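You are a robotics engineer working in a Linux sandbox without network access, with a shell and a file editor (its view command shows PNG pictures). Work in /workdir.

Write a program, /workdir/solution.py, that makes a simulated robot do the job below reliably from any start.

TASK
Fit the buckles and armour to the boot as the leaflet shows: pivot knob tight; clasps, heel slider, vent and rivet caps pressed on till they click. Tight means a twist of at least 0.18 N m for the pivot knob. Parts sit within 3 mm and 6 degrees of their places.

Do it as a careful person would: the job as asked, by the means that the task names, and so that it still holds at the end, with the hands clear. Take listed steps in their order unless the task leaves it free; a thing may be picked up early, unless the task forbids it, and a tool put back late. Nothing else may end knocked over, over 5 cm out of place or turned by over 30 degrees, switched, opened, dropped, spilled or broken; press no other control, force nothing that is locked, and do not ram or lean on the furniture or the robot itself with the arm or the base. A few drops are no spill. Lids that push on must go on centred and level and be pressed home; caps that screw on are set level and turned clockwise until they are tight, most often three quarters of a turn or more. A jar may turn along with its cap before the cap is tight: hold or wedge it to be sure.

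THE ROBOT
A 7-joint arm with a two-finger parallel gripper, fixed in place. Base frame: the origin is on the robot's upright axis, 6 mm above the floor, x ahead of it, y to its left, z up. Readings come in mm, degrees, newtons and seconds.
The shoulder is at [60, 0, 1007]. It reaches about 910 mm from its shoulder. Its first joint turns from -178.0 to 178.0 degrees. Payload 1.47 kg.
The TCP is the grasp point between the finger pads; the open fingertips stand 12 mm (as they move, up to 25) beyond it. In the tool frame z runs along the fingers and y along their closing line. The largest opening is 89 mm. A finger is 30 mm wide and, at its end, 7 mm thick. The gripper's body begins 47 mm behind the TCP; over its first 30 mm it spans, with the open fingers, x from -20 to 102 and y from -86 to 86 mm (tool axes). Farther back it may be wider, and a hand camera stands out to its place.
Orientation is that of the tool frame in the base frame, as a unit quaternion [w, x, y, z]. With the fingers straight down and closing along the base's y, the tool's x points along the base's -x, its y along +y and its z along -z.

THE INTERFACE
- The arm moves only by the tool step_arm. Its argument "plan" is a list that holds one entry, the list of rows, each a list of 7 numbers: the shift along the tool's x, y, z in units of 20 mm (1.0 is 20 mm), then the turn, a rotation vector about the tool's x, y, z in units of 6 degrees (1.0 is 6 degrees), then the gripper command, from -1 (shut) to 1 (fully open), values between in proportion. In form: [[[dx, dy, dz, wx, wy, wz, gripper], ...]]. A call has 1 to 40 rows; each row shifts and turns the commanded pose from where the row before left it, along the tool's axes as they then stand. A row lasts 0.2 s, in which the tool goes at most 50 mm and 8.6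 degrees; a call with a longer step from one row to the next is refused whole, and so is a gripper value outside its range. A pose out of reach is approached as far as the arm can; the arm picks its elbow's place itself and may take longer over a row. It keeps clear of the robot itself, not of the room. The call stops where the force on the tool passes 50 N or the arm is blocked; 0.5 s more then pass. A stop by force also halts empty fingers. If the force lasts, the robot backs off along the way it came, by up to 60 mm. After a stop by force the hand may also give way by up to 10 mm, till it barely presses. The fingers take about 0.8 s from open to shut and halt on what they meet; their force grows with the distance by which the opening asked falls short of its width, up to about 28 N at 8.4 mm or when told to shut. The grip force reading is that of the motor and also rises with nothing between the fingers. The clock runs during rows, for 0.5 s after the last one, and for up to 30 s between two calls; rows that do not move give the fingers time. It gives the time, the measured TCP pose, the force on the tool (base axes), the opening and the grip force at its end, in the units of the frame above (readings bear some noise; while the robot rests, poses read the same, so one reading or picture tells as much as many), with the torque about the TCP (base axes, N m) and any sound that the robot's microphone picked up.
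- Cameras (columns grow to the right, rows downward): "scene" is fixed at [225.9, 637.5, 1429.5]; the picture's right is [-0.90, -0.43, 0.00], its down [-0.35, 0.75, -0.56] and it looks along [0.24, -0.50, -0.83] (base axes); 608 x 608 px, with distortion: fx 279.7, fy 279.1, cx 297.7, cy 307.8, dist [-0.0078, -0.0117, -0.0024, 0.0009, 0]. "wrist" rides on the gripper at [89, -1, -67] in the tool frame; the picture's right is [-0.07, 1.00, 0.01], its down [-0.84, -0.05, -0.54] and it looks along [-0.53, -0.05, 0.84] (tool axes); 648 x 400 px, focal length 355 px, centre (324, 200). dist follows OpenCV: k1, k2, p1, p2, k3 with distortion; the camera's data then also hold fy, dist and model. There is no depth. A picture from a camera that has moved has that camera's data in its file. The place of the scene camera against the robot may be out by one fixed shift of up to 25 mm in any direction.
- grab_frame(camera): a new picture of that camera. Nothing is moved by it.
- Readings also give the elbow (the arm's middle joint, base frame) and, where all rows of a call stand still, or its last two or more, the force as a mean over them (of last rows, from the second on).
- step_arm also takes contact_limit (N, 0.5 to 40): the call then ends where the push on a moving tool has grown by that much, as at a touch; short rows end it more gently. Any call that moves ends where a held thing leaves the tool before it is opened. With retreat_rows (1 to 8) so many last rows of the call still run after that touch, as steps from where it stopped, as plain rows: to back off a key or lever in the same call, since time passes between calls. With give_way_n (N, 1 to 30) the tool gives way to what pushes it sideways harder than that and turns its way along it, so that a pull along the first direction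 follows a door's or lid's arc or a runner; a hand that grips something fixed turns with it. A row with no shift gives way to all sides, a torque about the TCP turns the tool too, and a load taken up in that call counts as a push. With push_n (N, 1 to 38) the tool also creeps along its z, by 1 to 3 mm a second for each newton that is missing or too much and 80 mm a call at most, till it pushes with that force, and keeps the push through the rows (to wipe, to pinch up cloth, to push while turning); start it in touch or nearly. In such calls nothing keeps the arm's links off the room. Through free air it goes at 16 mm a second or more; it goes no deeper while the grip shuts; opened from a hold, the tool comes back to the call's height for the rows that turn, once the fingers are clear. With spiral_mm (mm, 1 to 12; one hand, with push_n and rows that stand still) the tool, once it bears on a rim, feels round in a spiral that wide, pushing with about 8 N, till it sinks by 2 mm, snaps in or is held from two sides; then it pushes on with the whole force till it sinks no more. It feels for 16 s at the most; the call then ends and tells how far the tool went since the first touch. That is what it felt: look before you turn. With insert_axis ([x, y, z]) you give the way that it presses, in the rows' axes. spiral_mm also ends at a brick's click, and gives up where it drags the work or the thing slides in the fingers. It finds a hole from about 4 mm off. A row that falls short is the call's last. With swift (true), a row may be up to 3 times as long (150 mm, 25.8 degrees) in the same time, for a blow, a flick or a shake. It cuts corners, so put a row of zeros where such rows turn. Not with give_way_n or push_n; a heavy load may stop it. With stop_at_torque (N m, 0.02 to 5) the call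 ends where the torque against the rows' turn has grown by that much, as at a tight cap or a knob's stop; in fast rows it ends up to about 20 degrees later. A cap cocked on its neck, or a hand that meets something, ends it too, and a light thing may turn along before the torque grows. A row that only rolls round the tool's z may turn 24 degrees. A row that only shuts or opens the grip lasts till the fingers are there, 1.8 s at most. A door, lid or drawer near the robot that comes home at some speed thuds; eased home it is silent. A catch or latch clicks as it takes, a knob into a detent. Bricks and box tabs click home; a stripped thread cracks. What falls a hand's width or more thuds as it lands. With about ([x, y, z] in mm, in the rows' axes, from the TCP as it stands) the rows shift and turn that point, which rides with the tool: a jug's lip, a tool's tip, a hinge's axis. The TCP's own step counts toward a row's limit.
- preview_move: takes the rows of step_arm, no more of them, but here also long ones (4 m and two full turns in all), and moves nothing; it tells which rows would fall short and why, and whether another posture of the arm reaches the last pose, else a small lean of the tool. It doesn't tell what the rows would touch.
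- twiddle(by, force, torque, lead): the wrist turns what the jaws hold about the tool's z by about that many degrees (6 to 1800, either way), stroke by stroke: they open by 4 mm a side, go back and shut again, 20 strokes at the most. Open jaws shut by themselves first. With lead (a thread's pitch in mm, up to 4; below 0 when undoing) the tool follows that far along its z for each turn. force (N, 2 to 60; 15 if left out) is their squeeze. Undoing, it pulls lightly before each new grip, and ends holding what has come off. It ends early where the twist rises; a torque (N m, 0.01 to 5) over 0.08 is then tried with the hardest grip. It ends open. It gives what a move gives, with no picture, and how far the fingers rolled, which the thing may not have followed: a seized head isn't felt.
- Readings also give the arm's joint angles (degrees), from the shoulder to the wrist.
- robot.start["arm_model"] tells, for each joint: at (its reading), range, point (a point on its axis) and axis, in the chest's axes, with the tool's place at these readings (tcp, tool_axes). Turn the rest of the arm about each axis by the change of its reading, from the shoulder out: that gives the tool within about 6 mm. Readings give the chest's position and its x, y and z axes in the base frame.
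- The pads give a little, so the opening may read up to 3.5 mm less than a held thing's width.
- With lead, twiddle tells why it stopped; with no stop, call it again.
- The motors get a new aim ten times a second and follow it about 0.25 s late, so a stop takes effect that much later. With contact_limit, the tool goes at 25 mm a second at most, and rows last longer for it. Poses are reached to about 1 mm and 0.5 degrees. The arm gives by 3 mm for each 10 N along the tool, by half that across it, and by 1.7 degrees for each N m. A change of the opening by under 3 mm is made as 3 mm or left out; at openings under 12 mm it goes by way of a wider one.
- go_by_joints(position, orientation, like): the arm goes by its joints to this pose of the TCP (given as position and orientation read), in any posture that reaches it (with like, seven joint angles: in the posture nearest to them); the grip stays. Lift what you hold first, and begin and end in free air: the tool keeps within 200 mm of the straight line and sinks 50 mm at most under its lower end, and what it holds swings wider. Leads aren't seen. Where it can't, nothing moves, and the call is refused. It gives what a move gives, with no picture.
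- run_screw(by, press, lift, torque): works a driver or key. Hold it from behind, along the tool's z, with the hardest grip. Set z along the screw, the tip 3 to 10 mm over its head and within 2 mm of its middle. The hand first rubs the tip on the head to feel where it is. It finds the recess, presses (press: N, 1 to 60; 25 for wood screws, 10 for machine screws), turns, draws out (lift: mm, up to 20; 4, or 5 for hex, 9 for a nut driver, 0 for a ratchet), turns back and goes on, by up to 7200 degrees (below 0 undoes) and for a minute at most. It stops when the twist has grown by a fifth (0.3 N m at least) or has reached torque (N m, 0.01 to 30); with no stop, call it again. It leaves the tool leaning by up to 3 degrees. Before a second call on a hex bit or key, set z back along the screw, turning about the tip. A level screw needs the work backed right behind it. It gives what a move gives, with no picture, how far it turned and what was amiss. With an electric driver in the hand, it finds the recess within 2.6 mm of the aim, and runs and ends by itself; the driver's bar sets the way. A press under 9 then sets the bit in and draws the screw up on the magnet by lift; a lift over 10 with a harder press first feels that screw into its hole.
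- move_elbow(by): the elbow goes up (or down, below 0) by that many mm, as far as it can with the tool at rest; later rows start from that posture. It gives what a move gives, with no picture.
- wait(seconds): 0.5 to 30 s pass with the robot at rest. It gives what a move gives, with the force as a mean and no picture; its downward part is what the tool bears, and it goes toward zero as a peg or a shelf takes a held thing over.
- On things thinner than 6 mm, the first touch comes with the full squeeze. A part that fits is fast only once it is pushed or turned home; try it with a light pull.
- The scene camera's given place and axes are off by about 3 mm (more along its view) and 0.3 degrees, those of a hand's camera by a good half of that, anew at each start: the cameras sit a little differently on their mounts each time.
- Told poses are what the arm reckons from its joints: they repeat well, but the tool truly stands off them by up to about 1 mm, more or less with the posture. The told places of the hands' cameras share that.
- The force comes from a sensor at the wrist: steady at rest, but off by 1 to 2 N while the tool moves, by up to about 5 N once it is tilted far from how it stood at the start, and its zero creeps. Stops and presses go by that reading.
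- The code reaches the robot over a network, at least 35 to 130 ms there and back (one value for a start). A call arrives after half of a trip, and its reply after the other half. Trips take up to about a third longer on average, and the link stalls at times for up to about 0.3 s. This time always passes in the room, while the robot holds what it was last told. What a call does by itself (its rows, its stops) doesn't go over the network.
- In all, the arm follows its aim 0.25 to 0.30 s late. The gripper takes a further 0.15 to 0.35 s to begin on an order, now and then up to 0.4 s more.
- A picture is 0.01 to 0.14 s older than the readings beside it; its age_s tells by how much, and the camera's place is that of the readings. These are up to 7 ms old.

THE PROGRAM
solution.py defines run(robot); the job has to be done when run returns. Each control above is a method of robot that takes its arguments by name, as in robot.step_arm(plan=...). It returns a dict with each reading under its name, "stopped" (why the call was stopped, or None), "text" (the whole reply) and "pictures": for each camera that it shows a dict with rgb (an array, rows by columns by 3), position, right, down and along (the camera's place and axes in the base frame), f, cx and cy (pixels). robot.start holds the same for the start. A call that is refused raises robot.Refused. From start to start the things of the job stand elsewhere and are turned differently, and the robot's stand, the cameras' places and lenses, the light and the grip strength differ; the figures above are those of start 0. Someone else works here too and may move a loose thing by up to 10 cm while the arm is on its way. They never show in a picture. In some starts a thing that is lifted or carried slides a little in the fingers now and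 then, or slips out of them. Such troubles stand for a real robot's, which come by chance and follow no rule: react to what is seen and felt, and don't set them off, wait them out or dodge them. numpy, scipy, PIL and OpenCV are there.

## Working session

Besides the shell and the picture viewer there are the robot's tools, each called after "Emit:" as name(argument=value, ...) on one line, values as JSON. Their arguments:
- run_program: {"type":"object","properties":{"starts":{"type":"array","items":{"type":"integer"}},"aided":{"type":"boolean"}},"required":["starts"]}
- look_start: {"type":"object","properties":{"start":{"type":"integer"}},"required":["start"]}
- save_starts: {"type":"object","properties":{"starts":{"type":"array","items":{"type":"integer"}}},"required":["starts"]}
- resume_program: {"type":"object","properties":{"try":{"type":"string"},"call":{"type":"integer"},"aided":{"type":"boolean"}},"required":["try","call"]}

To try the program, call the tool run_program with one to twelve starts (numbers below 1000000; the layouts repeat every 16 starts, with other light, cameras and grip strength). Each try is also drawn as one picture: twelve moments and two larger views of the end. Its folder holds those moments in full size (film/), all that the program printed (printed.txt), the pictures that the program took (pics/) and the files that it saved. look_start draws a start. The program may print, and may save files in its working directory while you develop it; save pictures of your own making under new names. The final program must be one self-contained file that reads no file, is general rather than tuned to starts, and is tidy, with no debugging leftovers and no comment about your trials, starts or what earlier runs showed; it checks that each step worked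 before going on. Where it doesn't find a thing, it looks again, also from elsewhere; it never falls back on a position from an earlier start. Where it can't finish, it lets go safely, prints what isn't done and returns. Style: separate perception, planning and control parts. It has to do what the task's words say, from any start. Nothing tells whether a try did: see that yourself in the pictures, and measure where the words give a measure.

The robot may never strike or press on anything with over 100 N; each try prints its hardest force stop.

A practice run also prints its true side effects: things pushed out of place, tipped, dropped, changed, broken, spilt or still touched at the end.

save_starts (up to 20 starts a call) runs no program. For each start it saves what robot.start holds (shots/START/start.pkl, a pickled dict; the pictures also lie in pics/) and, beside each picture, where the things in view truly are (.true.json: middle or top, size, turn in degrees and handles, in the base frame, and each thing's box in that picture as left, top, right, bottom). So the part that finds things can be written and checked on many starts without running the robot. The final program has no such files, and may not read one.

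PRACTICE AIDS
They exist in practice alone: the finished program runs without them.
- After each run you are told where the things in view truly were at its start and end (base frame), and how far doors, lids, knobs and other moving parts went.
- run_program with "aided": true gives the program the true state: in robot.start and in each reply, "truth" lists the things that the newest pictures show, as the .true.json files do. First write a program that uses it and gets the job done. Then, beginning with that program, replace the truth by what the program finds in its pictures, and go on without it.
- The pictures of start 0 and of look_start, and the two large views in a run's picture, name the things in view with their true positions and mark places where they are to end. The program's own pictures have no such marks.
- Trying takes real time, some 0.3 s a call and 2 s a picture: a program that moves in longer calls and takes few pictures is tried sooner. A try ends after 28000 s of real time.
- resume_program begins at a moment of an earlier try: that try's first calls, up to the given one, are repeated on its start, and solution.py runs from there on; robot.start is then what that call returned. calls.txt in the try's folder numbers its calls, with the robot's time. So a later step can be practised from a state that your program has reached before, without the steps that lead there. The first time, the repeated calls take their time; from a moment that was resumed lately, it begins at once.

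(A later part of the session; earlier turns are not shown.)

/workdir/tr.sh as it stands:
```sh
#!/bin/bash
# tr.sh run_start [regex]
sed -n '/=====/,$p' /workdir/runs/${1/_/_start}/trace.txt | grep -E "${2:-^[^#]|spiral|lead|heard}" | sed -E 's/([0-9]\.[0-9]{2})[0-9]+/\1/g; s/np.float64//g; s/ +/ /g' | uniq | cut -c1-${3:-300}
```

Emit:
run_program(starts=[1,2,3,4,27,28,29], aided=true)

```text
start 1: the program ran to its end; ended at 1149 s after 564 calls; force stops 0; side effects: none; picture: runs/026_start1/film.png
truly, at the start (base frame, mm): ratchet strap middle [75.0, 532.0, 762.0], turned -36.0 degrees; buckle frame middle [160.0, 627.0, 753.0], turned -18.0 degrees; ratchet strap middle [113.0, 504.0, 762.0], turned -36.0 degrees; buckle frame middle [228.0, 671.0, 753.0], turned -69.0 degrees; ratchet strap middle [150.0, 477.0, 762.0], turned -36.0 degrees; buckle frame middle [757.0, -59.0, 753.0], turned -42.0 degrees; ankle pad middle [472.0, 24.0, 751.0], turned -56.0 degrees; ankle guard middle [646.0, 56.0, 752.0], turned -76.0 degrees; toe slider middle [248.0, 484.0, 753.0], turned -34.0 degrees; buckle clasp middle [169.0, 399.0, 755.0], turned -38.0 degrees; buckle clasp middle [286.0, 372.0, 755.0], turned -20.0 degrees; buckle clasp middle [809.0, 119.0, 755.0], turned -179.0 degrees; pivot knob middle [676.0, 196.0, 754.0], turned -31.0 degrees; heel slider middle [582.0, 92.0, 754.0], turned 173.0 degrees; air vent middle [434.0, 242.0, 753.0], turned 174.0 degrees; rivet cap middle [544.0, -44.0, 753.0], turned -75.0 degrees
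truly, at the end (base frame, mm): ratchet strap middle [453.0, 345.0, 867.0], turned -50.0 degrees; buckle frame middle [458.0, 415.0, 874.0], turned -50.0 degrees; ratchet strap middle [421.0, 383.0, 867.0], turned -49.0 degrees; buckle frame middle [425.0, 453.0, 874.0], turned 131.0 degrees; ratchet strap middle [388.0, 421.0, 867.0], turned -50.0 degrees; buckle frame middle [490.0, 376.0, 874.0], turned -49.0 degrees; ankle pad middle [540.0, 278.0, 868.0], turned -84.0 degrees; ankle guard middle [530.0, 289.0, 876.0], turned -51.0 degrees; toe slider middle [479.0, 141.0, 870.0], turned -49.0 degrees; buckle clasp middle [425.0, 453.0, 882.0], turned -49.0 degrees; buckle clasp middle [491.0, 376.0, 882.0], turned -49.0 degrees; buckle clasp middle [458.0, 415.0, 882.0], turned 131.0 degrees; pivot knob middle [540.0, 278.0, 887.0], turned 138.0 degrees; heel slider middle [603.0, 249.0, 871.0], turned 131.0 degrees; air vent middle [531.0, 195.0, 870.0], turned 131.0 degrees; rivet cap middle [464.0, 129.0, 880.0], turned -65.0 degrees
All parts are fitted.

start 2: the program ran to its end; ended at 1051 s after 523 calls; force stops 0; side effects: none; picture: runs/026_start2/film.png
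truly, at the start (base frame, mm): ratchet strap middle [166.0, 543.0, 749.0], turned -59.0 degrees; buckle frame middle [678.0, 135.0, 740.0], turned -81.0 degrees; ratchet strap middle [190.0, 503.0, 749.0], turned -59.0 degrees; buckle frame middle [237.0, 613.0, 740.0], turned -30.0 degrees; ratchet strap middle [214.0, 463.0, 749.0], turned -59.0 degrees; buckle frame middle [280.0, 568.0, 740.0], turned -68.0 degrees; ankle pad middle [560.0, 60.0, 739.0], turned -37.0 degrees; ankle guard middle [665.0, 4.0, 739.0], turned 20.0 degrees; toe slider middle [745.0, -62.0, 740.0], turned -35.0 degrees; buckle clasp middle [385.0, 342.0, 742.0], turned -45.0 degrees; buckle clasp middle [313.0, 380.0, 742.0], turned -67.0 degrees; buckle clasp middle [442.0, 311.0, 742.0], turned -61.0 degrees; pivot knob middle [558.0, -62.0, 741.0], turned -36.0 degrees; heel slider middle [372.0, 666.0, 741.0], turned -40.0 degrees; air vent middle [621.0, 87.0, 741.0], turned -1.0 degrees; rivet cap middle [611.0, -111.0, 740.0], turned -13.0 degrees
truly, at the end (base frame, mm): ratchet strap middle [404.0, 432.0, 853.0], turned -50.0 degrees; buckle frame middle [506.0, 386.0, 861.0], turned -50.0 degrees; ratchet strap middle [469.0, 355.0, 853.0], turned -50.0 degrees; buckle frame middle [474.0, 424.0, 861.0], turned -50.0 degrees; ratchet strap middle [436.0, 393.0, 853.0], turned -50.0 degrees; buckle frame middle [441.0, 463.0, 861.0], turned -50.0 degrees; ankle pad middle [554.0, 288.0, 855.0], turned -12.0 degrees; ankle guard middle [545.0, 299.0, 863.0], turned -50.0 degrees; toe slider middle [492.0, 153.0, 856.0], turned -50.0 degrees; buckle clasp middle [506.0, 386.0, 868.0], turned -50.0 degrees; buckle clasp middle [474.0, 424.0, 868.0], turned 130.0 degrees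; buckle clasp middle [441.0, 463.0, 868.0], turned -50.0 degrees; pivot knob middle [554.0, 288.0, 873.0], turned 172.0 degrees; heel slider middle [616.0, 258.0, 857.0], turned -50.0 degrees; air vent middle [544.0, 205.0, 857.0], turned 130.0 degrees; rivet cap middle [477.0, 141.0, 867.0], turned 27.0 degrees
buckle clasp: the fingers missed it
All parts are fitted.

start 3: the program ran to its end; ended at 334 s after 206 calls; force stops 0; side effects: none; picture: runs/026_start3/film.png
truly, at the start (base frame, mm): ratchet strap middle [76.0, 552.0, 763.0], turned -34.0 degrees; buckle frame middle [112.0, 637.0, 753.0], turned -87.0 degrees; ratchet strap middle [115.0, 525.0, 763.0], turned -34.0 degrees; buckle frame middle [224.0, 619.0, 753.0], turned -46.0 degrees; ratchet strap middle [155.0, 499.0, 763.0], turned -34.0 degrees; buckle frame middle [267.0, 553.0, 753.0], turned -40.0 degrees; ankle pad middle [576.0, 94.0, 752.0], turned -71.0 degrees; ankle guard middle [674.0, 124.0, 752.0], turned 7.0 degrees; toe slider middle [765.0, 45.0, 753.0], turned -40.0 degrees; buckle clasp middle [268.0, 422.0, 756.0], turned -36.0 degrees; buckle clasp middle [359.0, 397.0, 756.0], turned -56.0 degrees; buckle clasp middle [319.0, 254.0, 756.0], turned -26.0 degrees; pivot knob middle [679.0, 27.0, 755.0], turned -37.0 degrees; heel slider middle [696.0, 222.0, 755.0], turned -46.0 degrees; air vent middle [834.0, 201.0, 754.0], turned -28.0 degrees; rivet cap middle [663.0, -55.0, 754.0], turned -75.0 degrees
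truly, at the end (base frame, mm): ratchet strap middle [420.0, 416.0, 870.0], turned -44.0 degrees; buckle frame middle [455.0, 452.0, 878.0], turned -44.0 degrees; ratchet strap middle [383.0, 452.0, 870.0], turned -45.0 degrees; buckle frame middle [418.0, 488.0, 878.0], turned -44.0 degrees; ratchet strap middle [456.0, 380.0, 870.0], turned -44.0 degrees; buckle frame middle [492.0, 416.0, 878.0], turned 136.0 degrees; ankle pad middle [576.0, 94.0, 752.0], turned -71.0 degrees; ankle guard middle [674.0, 124.0, 752.0], turned 7.0 degrees; toe slider middle [765.0, 45.0, 753.0], turned -40.0 degrees; buckle clasp middle [268.0, 422.0, 756.0], turned -36.0 degrees; buckle clasp middle [359.0, 397.0, 756.0], turned -56.0 degrees; buckle clasp middle [319.0, 254.0, 756.0], turned -26.0 degrees; pivot knob middle [679.0, 27.0, 755.0], turned -37.0 degrees; heel slider middle [696.0, 222.0, 755.0], turned -46.0 degrees; air vent middle [834.0, 201.0, 754.0], turned -28.0 degrees; rivet cap middle [663.0, -55.0, 754.0], turned -75.0 degrees
buckle frame: it is no longer where it was
buckle clasp: the arm fell short
buckle clasp: the arm fell short
buckle clasp: the arm fell short
buckle clasp: the arm fell short
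buckle clasp: the arm fell short
buckle clasp: the arm fell short
buckle clasp: the arm fell short
buckle clasp: the arm fell short
Stopped, as the buckle clasp would not go on. Not fitted: buckle clasp, buckle clasp, buck
withdrawing: the arm fell short
withdrawing: the arm fell short
withdrawing: the arm fell short

start 4: the program ran to its end; ended at 1689 s after 881 calls; force stops 0; side effects: boot rivet1 on the floor; picture: runs/026_start4/film.png
truly, at the start (base frame, mm): ratchet strap middle [419.0, 332.0, 762.0], turned -107.0 degrees; buckle frame middle [728.0, -284.0, 752.0], turned -71.0 degrees; ratchet strap middle [404.0, 281.0, 762.0], turned -107.0 degrees; buckle frame middle [531.0, 329.0, 752.0], turned -81.0 degrees; ratchet strap middle [389.0, 230.0, 762.0], turned -107.0 degrees; buckle frame middle [541.0, 265.0, 752.0], turned -53.0 degrees; ankle pad middle [484.0, -312.0, 751.0], turned -110.0 degrees; ankle guard middle [560.0, -364.0, 751.0], turned -87.0 degrees; toe slider middle [507.0, -512.0, 752.0], turned -89.0 degrees; buckle clasp middle [451.0, 391.0, 755.0], turned -64.0 degrees; buckle clasp middle [517.0, -17.0, 755.0], turned -46.0 degrees; buckle clasp middle [454.0, -405.0, 755.0], turned 160.0 degrees; pivot knob middle [489.0, -89.0, 754.0], turned -117.0 degrees; heel slider middle [390.0, 144.0, 754.0], turned -57.0 degrees; air vent middle [728.0, -382.0, 753.0], turned -42.0 degrees; rivet cap middle [513.0, -550.0, 753.0], turned -49.0 degrees
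truly, at the end (base frame, mm): ratchet strap middle [566.0, 86.0, 870.0], turned -87.0 degrees; buckle frame middle [622.0, -16.0, 878.0], turned -87.0 degrees; ratchet strap middle [572.0, -19.0, 870.0], turned -87.0 degrees; buckle frame middle [617.0, 88.0, 878.0], turned -87.0 degrees; ratchet strap middle [569.0, 33.0, 870.0], turned -87.0 degrees; buckle frame middle [619.0, 36.0, 878.0], turned -87.0 degrees; ankle pad middle [601.0, -129.0, 872.0], turned -125.0 degrees; ankle guard middle [600.0, -114.0, 880.0], turned -87.0 degrees; toe slider middle [464.0, -202.0, 873.0], turned -87.0 degrees; buckle clasp middle [620.0, 36.0, 886.0], turned -87.0 degrees; buckle clasp middle [623.0, -17.0, 886.0], turned -87.0 degrees; buckle clasp middle [617.0, 88.0, 886.0], turned -87.0 degrees; pivot knob middle [601.0, -128.0, 892.0], turned 169.0 degrees; heel slider middle [634.0, -192.0, 875.0], turned -87.0 degrees; air vent middle [541.0, -191.0, 874.0], turned -87.0 degrees; rivet cap middle [445.0, -203.0, 885.0], turned -28.0 degrees
rivet cap: it slipped out of the fingers
Stopped, as no rivet cap was found. Not fitted: rivet cap.

start 27: the program ran to its end; ended at 1234 s after 598 calls; force stops 0; side effects: none; picture: runs/026_start27/film.png
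truly, at the start (base frame, mm): ratchet strap middle [108.0, 518.0, 760.0], turned -37.0 degrees; buckle frame middle [206.0, 626.0, 751.0], turned -41.0 degrees; ratchet strap middle [150.0, 487.0, 760.0], turned -37.0 degrees; buckle frame middle [258.0, 592.0, 751.0], turned -64.0 degrees; ratchet strap middle [191.0, 456.0, 760.0], turned -37.0 degrees; buckle frame middle [292.0, 524.0, 751.0], turned -44.0 degrees; ankle pad middle [553.0, -21.0, 750.0], turned -27.0 degrees; ankle guard middle [635.0, 32.0, 750.0], turned -56.0 degrees; toe slider middle [702.0, -117.0, 751.0], turned -57.0 degrees; buckle clasp middle [236.0, 368.0, 754.0], turned -54.0 degrees; buckle clasp middle [333.0, 375.0, 754.0], turned -73.0 degrees; buckle clasp middle [423.0, 156.0, 754.0], turned -65.0 degrees; pivot knob middle [661.0, -48.0, 753.0], turned -61.0 degrees; heel slider middle [736.0, 164.0, 753.0], turned -78.0 degrees; air vent middle [638.0, 122.0, 752.0], turned -57.0 degrees; rivet cap middle [616.0, -96.0, 752.0], turned -63.0 degrees
truly, at the end (base frame, mm): ratchet strap middle [439.0, 369.0, 881.0], turned -50.0 degrees; buckle frame middle [481.0, 404.0, 890.0], turned -50.0 degrees; ratchet strap middle [402.0, 412.0, 881.0], turned -50.0 degrees; buckle frame middle [444.0, 448.0, 890.0], turned -50.0 degrees; ratchet strap middle [476.0, 325.0, 881.0], turned -50.0 degrees; buckle frame middle [518.0, 360.0, 890.0], turned -50.0 degrees; ankle pad middle [573.0, 248.0, 882.0], turned -2.0 degrees; ankle guard middle [563.0, 260.0, 892.0], turned -51.0 degrees; toe slider middle [503.0, 93.0, 884.0], turned -50.0 degrees; buckle clasp middle [481.0, 404.0, 898.0], turned 130.0 degrees; buckle clasp middle [444.0, 448.0, 898.0], turned -50.0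 degrees; buckle clasp middle [518.0, 360.0, 898.0], turned 130.0 degrees; pivot knob middle [573.0, 248.0, 904.0], turned -81.0 degrees; heel slider middle [644.0, 214.0, 886.0], turned -50.0 degrees; air vent middle [562.0, 154.0, 885.0], turned -50.0 degrees; rivet cap middle [519.0, 108.0, 896.0], turned -37.0 degrees
buckle frame: it is no longer where it was
buckle clasp: it slipped out of the fingers
All parts are fitted.

start 28: the program ran to its end; ended at 1134 s after 546 calls; force stops 0; side effects: none; picture: runs/026_start28/film.png
truly, at the start (base frame, mm): ratchet strap middle [53.0, 563.0, 751.0], turned -14.0 degrees; buckle frame middle [727.0, 110.0, 742.0], turned 110.0 degrees; ratchet strap middle [103.0, 550.0, 751.0], turned -14.0 degrees; buckle frame middle [298.0, 417.0, 742.0], turned -170.0 degrees; ratchet strap middle [153.0, 538.0, 751.0], turned -14.0 degrees; buckle frame middle [196.0, 641.0, 742.0], turned -34.0 degrees; ankle pad middle [533.0, 115.0, 741.0], turned -33.0 degrees; ankle guard middle [627.0, 221.0, 741.0], turned -51.0 degrees; toe slider middle [79.0, 703.0, 742.0], turned 123.0 degrees; buckle clasp middle [120.0, 662.0, 745.0], turned 111.0 degrees; buckle clasp middle [196.0, 370.0, 745.0], turned -42.0 degrees; buckle clasp middle [655.0, 331.0, 745.0], turned -4.0 degrees; pivot knob middle [556.0, 62.0, 744.0], turned -55.0 degrees; heel slider middle [300.0, 336.0, 744.0], turned -39.0 degrees; air vent middle [621.0, 45.0, 743.0], turned 124.0 degrees; rivet cap middle [716.0, 290.0, 743.0], turned -34.0 degrees
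truly, at the end (base frame, mm): ratchet strap middle [306.0, 516.0, 865.0], turned -39.0 degrees; buckle frame middle [424.0, 489.0, 873.0], turned 142.0 degrees; ratchet strap middle [391.0, 448.0, 865.0], turned -38.0 degrees; buckle frame middle [339.0, 557.0, 873.0], turned 142.0 degrees; ratchet strap middle [348.0, 482.0, 865.0], turned -38.0 degrees; buckle frame middle [381.0, 523.0, 873.0], turned 141.0 degrees; ankle pad middle [497.0, 395.0, 867.0], turned 3.0 degrees; ankle guard middle [484.0, 404.0, 875.0], turned -39.0 degrees; toe slider middle [460.0, 238.0, 868.0], turned 142.0 degrees; buckle clasp middle [381.0, 523.0, 881.0], turned 141.0 degrees; buckle clasp middle [339.0, 557.0, 881.0], turned -38.0 degrees; buckle clasp middle [424.0, 489.0, 881.0], turned -38.0 degrees; pivot knob middle [496.0, 395.0, 887.0], turned -30.0 degrees; heel slider middle [568.0, 377.0, 870.0], turned 141.0 degrees; air vent middle [503.0, 305.0, 869.0], turned 142.0 degrees; rivet cap middle [446.0, 222.0, 880.0], turned -11.0 degrees
All parts are fitted.

start 29: the program ran to its end; ended at 1142 s after 569 calls; force stops 0; side effects: none; picture: runs/026_start29/film.png
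truly, at the start (base frame, mm): ratchet strap middle [92.0, 541.0, 754.0], turned -23.0 degrees; buckle frame middle [152.0, 767.0, 744.0], turned -80.0 degrees; ratchet strap middle [137.0, 522.0, 754.0], turned -23.0 degrees; buckle frame middle [224.0, 704.0, 744.0], turned -74.0 degrees; ratchet strap middle [181.0, 503.0, 754.0], turned -23.0 degrees; buckle frame middle [315.0, 630.0, 744.0], turned -56.0 degrees; ankle pad middle [467.0, 24.0, 743.0], turned -66.0 degrees; ankle guard middle [582.0, 135.0, 743.0], turned -74.0 degrees; toe slider middle [659.0, -5.0, 744.0], turned -38.0 degrees; buckle clasp middle [309.0, 410.0, 747.0], turned -56.0 degrees; buckle clasp middle [269.0, 423.0, 747.0], turned -45.0 degrees; buckle clasp middle [342.0, 261.0, 747.0], turned -64.0 degrees; pivot knob middle [514.0, -21.0, 746.0], turned -73.0 degrees; heel slider middle [714.0, 184.0, 745.0], turned -93.0 degrees; air vent middle [774.0, 171.0, 745.0], turned -45.0 degrees; rivet cap middle [623.0, 53.0, 744.0], turned -50.0 degrees
truly, at the end (base frame, mm): ratchet strap middle [350.0, 480.0, 864.0], turned -51.0 degrees; buckle frame middle [423.0, 470.0, 872.0], turned -51.0 degrees; ratchet strap middle [416.0, 397.0, 864.0], turned -51.0 degrees; buckle frame middle [390.0, 512.0, 872.0], turned -51.0 degrees; ratchet strap middle [383.0, 438.0, 864.0], turned -51.0 degrees; buckle frame middle [456.0, 429.0, 872.0], turned -51.0 degrees; ankle pad middle [505.0, 323.0, 865.0], turned -87.0 degrees; ankle guard middle [495.0, 335.0, 874.0], turned -52.0 degrees; toe slider middle [435.0, 182.0, 867.0], turned -51.0 degrees; buckle clasp middle [423.0, 471.0, 880.0], turned -51.0 degrees; buckle clasp middle [390.0, 512.0, 880.0], turned 129.0 degrees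; buckle clasp middle [456.0, 429.0, 880.0], turned 129.0 degrees; pivot knob middle [505.0, 324.0, 886.0], turned -55.0 degrees; heel slider middle [569.0, 291.0, 868.0], turned -52.0 degrees; air vent middle [492.0, 237.0, 868.0], turned -51.0 degrees; rivet cap middle [419.0, 170.0, 878.0], turned -26.0 degrees
buckle frame: it slipped out of the fingers
All parts are fitted.
```

```bash
cd /workdir && ./tr.sh 026_3 . 330 | sed -n '/===== buckle clasp/,+17p' | sed -E 's/F \[[^]]*\] //'; echo; ./tr.sh 026_4 . 200 | grep -B12 -A3 'cap: it slipped' | sed -E 's/F \[[^]]*\] //'; grep ^boot runs/026_start4/trace.txt; ./tr.sh 026_2 . 170 | grep -B10 -A4 'missed' | sed -E 's/F \[[^]]*\] //'
```

```text
===== buckle clasp
#190 go/follow 1 [491.1, 415.4, 947.7] w 32.9 0.2 [43, 26, 1, 85, 0, 69, -2] 
#191 go/follow 11 [366.9, 327.2, 947.1] w 32.9 0.1 [34, -9, 4, 135, 31, 48, -84] 
#192 pic 48
move fetch [clasp 0.61 t0 [-197, -80, 8] T d1.3 t0] y0+0 t52 l0 a-14 w16 c15 3s
#193 set_opening/follow 1 [366.8, 327.3, 947.1] w 32.9 0.0 [34, -9, 4, 135, 31, 48, -84] 
#194 go/follow 17 [308.6, 364.1, 946.1] w 32.9 0.1 [5, -31, 68, 163, 32, -12, 13] 
#195 come_down/travel 0 [308.6, 365.0, 946.6] w 32.9 0.0 [1, -36, 58, 164, -21, -12, 55] 
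#196 go/follow 6 [308.3, 364.6, 886.3] w 32.9 0.0 [-21, -28, 95, 165, 23, -26, 26] out of reach, approached as far as the arm can: row 4 (row 4: the arm would meet the robot's body; short by 30.0 mm and 0.0 degrees)
TROUBLE buckle clasp: the arm fell short
#197 go/follow 4 [298.4, 357.3, 895.4] w 32.9 0.1 [-11, -28, 87, 167, 26, -24, 24] out of reach, approached as far as the arm can: row 1 (row 1: the arm would meet the robot's body; short by 4.0 mm and 0.0 degrees)
TROUBLE buckle clasp: the arm fell short
#198 go/follow 3 [298.1, 358.1, 896.0] w 32.9 0.0 [-11, -28, 87, 166, 26, -23, 24] out of reach, approached as far as the arm can: row 1 (row 1: the arm would meet the robot's body; short by 20.0 mm and 0.0 degrees)
TROUBLE buckle clasp: the arm fell short
#199 go/follow 3 [298.1, 358.0, 896.0] w 32.9 0.1 [-11, -28, 87, 166, 26, -23, 24] out of reach, approached as far as the arm can: row 1 (row 1: the arm would meet the robot's body; short by 20.0 mm and 0.0 degrees)
TROUBLE buckle clasp: the arm fell short
#200 go/follow 3 [298.1, 358.0, 896.0] w 32.9 0.0 [-11, -28, 87, 166, 26, -23, 24] out of reach, approached as far as the arm can: row 1 (row 1: the arm would meet the robot's body; short by 20.0 mm and 0.0 degrees)
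TROUBLE buckle clasp: the arm fell short

#536 go/follow 6 [678.9, -468.9, 815.6] w 31.6 0.1 [-37, 54, -1, 72, 11, 24, -16] 
#537 pic 93
near 0.87 [-0.13 -0.23 0. ] [t cap 0.87 t0 [361, 81, 6]]
#538 go/follow 1 [687.2, -474.2, 798.2] w 31.6 0.0 [-37, 58, -1, 68, 10, 24, -16] 
#539 go/follow 6 {'contact_limit': 4.0} [698.7, -480.2, 778.9] w 31.6 0.0 [-37, 64, -1, 61, 10, 26, -15] 
#540 feel/follow 8 {'contact_limit': 2.5} [698.5, -480.6, 776.3] w 31.6 0.0 [-37, 64, -1, 61, 10, 25, -15] stopped in row 7: touch
#541 go/follow 1 [698.3, -480.4, 777.5] w 31.6 0.1 [-37, 64, -1, 61, 10, 25, -15] 
#542 set_opening/follow 1 [698.3, -480.4, 777.5] w 15.3 28.0 [-37, 64, -1, 61, 10, 25, -15] 
grip 0.09 28.0 tips 1.2
#543 go/follow 7 [679.1, -468.2, 948.1] w 15.3 27.3 [-36, 44, -3, 68, 9, 39, -13] 
#544 go/follow 4 [556.6, -412.0, 947.5] w 15.3 28.0 [-37, 18, -3, 110, 12, 23, -17] 
#545 go/follow 6 [557.3, -412.9, 826.7] w 0.0 22.8 [-41, 30, 3, 113, 17, 7, -23] heard: thud | stopped in row 6: the held thing left the tool
TROUBLE rivet cap: it slipped out of the fingers
#546 go/follow 5 [537.3, -400.1, 947.0] w 0.0 22.9 [-38, 14, -3, 115, 12, 22, -18] heard: thud, thud
#547 set_opening/follow 1 [537.8, -400.3, 947.6] w 88.4 0.1 [-38, 14, -3, 115, 12, 22, -18] 
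#548 go/follow 2 [488.1, -389.5, 987.4] w 88.4 0.0 [-35, 5, -8, 117, 3, 34, -4] 
boot [ 600.81 -128.75  747.18] -86.95 0.988 [-0.34  0.15  1.76] [-0.18 -0.2   0.  ]
#184 go/follow 22 [298.3, 373.3, 927.9] w 32.3 0.0 [62, -12, 0, 143, -25, 34, -123] 
#185 go/follow 6 [298.8, 373.9, 805.0] w 32.3 0.1 [57, 6, 0, 145, -51, 16, -98] 
#186 pic 46
near 0.6 [-4.37 0.43 0. ] [clasp 0.60 t0 [-241, -135, 8] T d3.8 t0]
#187 go/follow 1 [300.5, 377.1, 786.9] w 32.3 0.0 [58, 10, -2, 144, -57, 13, -93] 
#188 go/follow 6 {'contact_limit': 4.0} [309.6, 380.5, 766.4] w 32.3 0.0 [63, 15, -9, 141, -61, 10, -89] 
#189 feel/follow 8 {'contact_limit': 2.5} [309.5, 380.8, 763.5] w 32.3 0.1 [63, 16, -9, 141, -62, 10, -88] stopped in row 4: touch
#190 go/follow 1 [309.8, 379.2, 764.5] w 32.3 0.0 [63, 15, -9, 141, -62, 10, -88] 
#191 set_opening/follow 1 [309.8, 379.2, 764.5] w 0.0 21.2 [63, 15, -9, 141, -62, 10, -88] 
#192 set_opening/follow 1 [309.8, 379.2, 764.5] w 32.0 0.0 [63, 15, -9, 141, -62, 10, -88] 
TROUBLE buckle clasp: the fingers missed it
#193 go/follow 7 [294.8, 372.7, 928.5] w 32.0 0.1 [63, -13, -1, 143, -25, 34, -123] 
#194 go/follow 20 [424.1, 239.1, 927.0] w 32.0 0.1 [48, -11, -22, 139, 26, 43, -81] 
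#195 look_at/travel 0 [424.3, 239.8, 928.4] w 32.0 0.0 [43, -10, -17, 139, 27, 43, -82] 
#196 pic 47
```

```bash
cd /workdir && for f in runs/0{13,18,19,20,21,23,26}_*/trace.txt; do awk -v f=$f '/^=====/{k=$0} /left the tool/{print substr(f,6,12), k, "|", substr(pp,1,30), "|", substr(p,1,52), "|", substr($0,1,48), substr($0,index($0,"stopped"),18)} /^#/{pp=p; p=$0}' $f; done | sed 's/=====//; s/  */ /g'
```

```text
013_start16/ ankle pad | #381 pic 100 | #382 fit/go 1 [535.0, 304.4, 903.2] F [0.0, 0.2, -0 | #383 fit/feel 33 {'contact_limit': 8.0} [535.3, stopped in row 11:
013_start16/ heel slider | #483 take/set_opening 1 [742. | #484 pic 123 | #485 rise/go 7 [734.6, 310.7, 884.2] F [-0.3, - stopped in row 6: 
013_start16/ heel slider | #484 pic 123 | #485 rise/go 7 [734.6, 310.7, 884.2] F [-0.3, -0.1, | TROUBLE stopped in row 6: the held thing left th stopped in row 6: 
013_start2/t ankle pad | #349 take/feel 10 {'contact_li | #350 take/go 1 [559.2, 59.4, 763.5] F [0.2, 0.5, -0 | #351 take/set_opening 1 [559.3, 59.9, 763.9] F stopped in row 1: 
018_start16/ toe slider | #566 grip/go 1 [164.2, 642.2, | #567 grip/set_opening 1 [164.2, 642.3, 761.1] F [-0 | #568 rise/go 7 [164.3, 641.9, 931.1] F [-0.2, - stopped in row 7: 
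018_start3/t buckle frame | #173 grip/go 1 [229.6, 598.8, | #174 grip/set_opening 1 [229.6, 598.8, 774.3] F [0. | #175 rise/go 7 [229.9, 598.4, 947.6] F [-0.3, 0 stopped in row 7: 
018_start3/t buckle frame | #190 grip/go 1 [229.2, 595.1, | #191 grip/set_opening 1 [229.0, 595.1, 774.1] F [-0 | #192 rise/go 7 [229.1, 594.3, 942.4] F [-0.4, 0 stopped in row 7: 
018_start4/t buckle frame | #155 grip/go 1 [541.2, 264.5, | #156 grip/set_opening 1 [541.2, 264.6, 773.4] F [0. | #157 rise/go 7 [541.1, 264.8, 947.8] F [-0.1, 0 stopped in row 7: 
020_start6/t heel slider | #453 go/follow 1 [565.2, 195. | #454 set_opening/follow 1 [565.2, 195.8, 772.2] F [ | #455 go/follow 7 [563.7, 159.9, 946.3] F [-0.7, stopped in row 7: 
020_start6/t heel slider | #477 go/follow 1 [587.4, 127. | #478 go/follow 7 [586.7, 136.4, 792.5] F [-0.1, 1.2 | #479 feel/follow 6 {'contact_limit': 3.0} [586.6 stopped in row 1: 
023_start11/ buckle frame | #232 go/follow 1 [272.8, 588. | #233 set_opening/follow 1 [272.7, 588.2, 772.2] F [ | #234 go/follow 7 [273.0, 587.5, 958.7] F [0.0, stopped in row 7: 
023_start11/ ankle pad | #718 go/follow 1 [727.3, 71.7 | #719 set_opening/follow 1 [727.2, 71.6, 768.3] F [- | #720 go/follow 7 [726.2, 71.0, 960.0] F [-0.2, stopped in row 7: 
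023_start11/ toe slider | #972 set_opening/follow 1 [70 | #973 go/follow 7 [702.7, -117.4, 960.1] F [-0.2, -0 | #974 go/follow 8 [484.3, 76.5, 959.0] F [-0.4, stopped in row 8: 
023_start13/ buckle clasp | #316 go/follow 16 [188.6, 379 | #317 come_down/travel 0 [189.5, 379.1, 940.8] F [0. | #318 go/follow 6 [189.6, 378.5, 793.7] F [0.5, stopped in row 6: 
023_start13/ ankle pad | #523 go/follow 1 [279.9, 323. | #524 set_opening/follow 1 [280.0, 323.6, 762.4] F [ | #525 go/follow 7 [279.2, 323.6, 911.6] F [-0.6, stopped in row 7: 
023_start13/ ankle pad | #602 go/follow 1 [505.3, 322. | #603 set_opening/follow 1 [505.2, 322.6, 886.6] F [ | #604 go/follow 3 [506.2, 321.8, 937.2] F [-0.8, stopped in row 3: 
023_start13/ ankle pad | #668 go/follow 2 [505.4, 323. | #669 feel/follow 36 {'contact_limit': 3.0} [504.8, 3 | #670 set_on/push 3 {'push_n': 10.0, 'spiral_mm': stopped in row 3: 
023_start13/ ankle pad | #670 set_on/push 3 {'push_n': | #671 go/follow 3 [505.2, 327.0, 940.3] F [-1.0, -0. | #672 go/follow 6 [280.8, 322.7, 939.0] F [-0.6, stopped in row 6: 
023_start13/ ankle pad | #702 go/follow 2 [505.8, 322. | #703 feel/follow 37 {'contact_limit': 3.0} [504.3, 3 | #704 set_on/push 3 {'push_n': 10.0, 'spiral_mm': stopped in row 3: 
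023_start13/ ankle pad | #703 feel/follow 37 {'contact_ | #704 set_on/push 3 {'push_n': 10.0, 'spiral_mm': 3} | #705 go/follow 3 [506.5, 325.5, 928.9] F [-0.5, stopped in row 3: 
026_start27/ buckle clasp | #321 go/follow 7 [388.1, 194. | #322 line_up/travel 0 {'by': 300} [388.4, 195.6, 962 | #323 go/follow 23 [418.9, 237.1, 963.0] F [-0.5 stopped in row 7: 
026_start29/ buckle frame | #145 set_opening/follow 1 [21 | #146 go/follow 7 [210.7, 651.7, 939.0] F [-0.1, -0. | #147 go/follow 6 [287.7, 576.7, 940.3] F [-0.1, stopped in row 3: 
026_start4/t rivet cap | #543 go/follow 7 [679.1, -468 | #544 go/follow 4 [556.6, -412.0, 947.5] F [-0.4, 0. | #545 go/follow 6 [557.3, -412.9, 826.7] F [-0.3 stopped in row 6: awk: fatal: cannot open file `runs/019_*/trace.txt' for reading: No such file or directory
```

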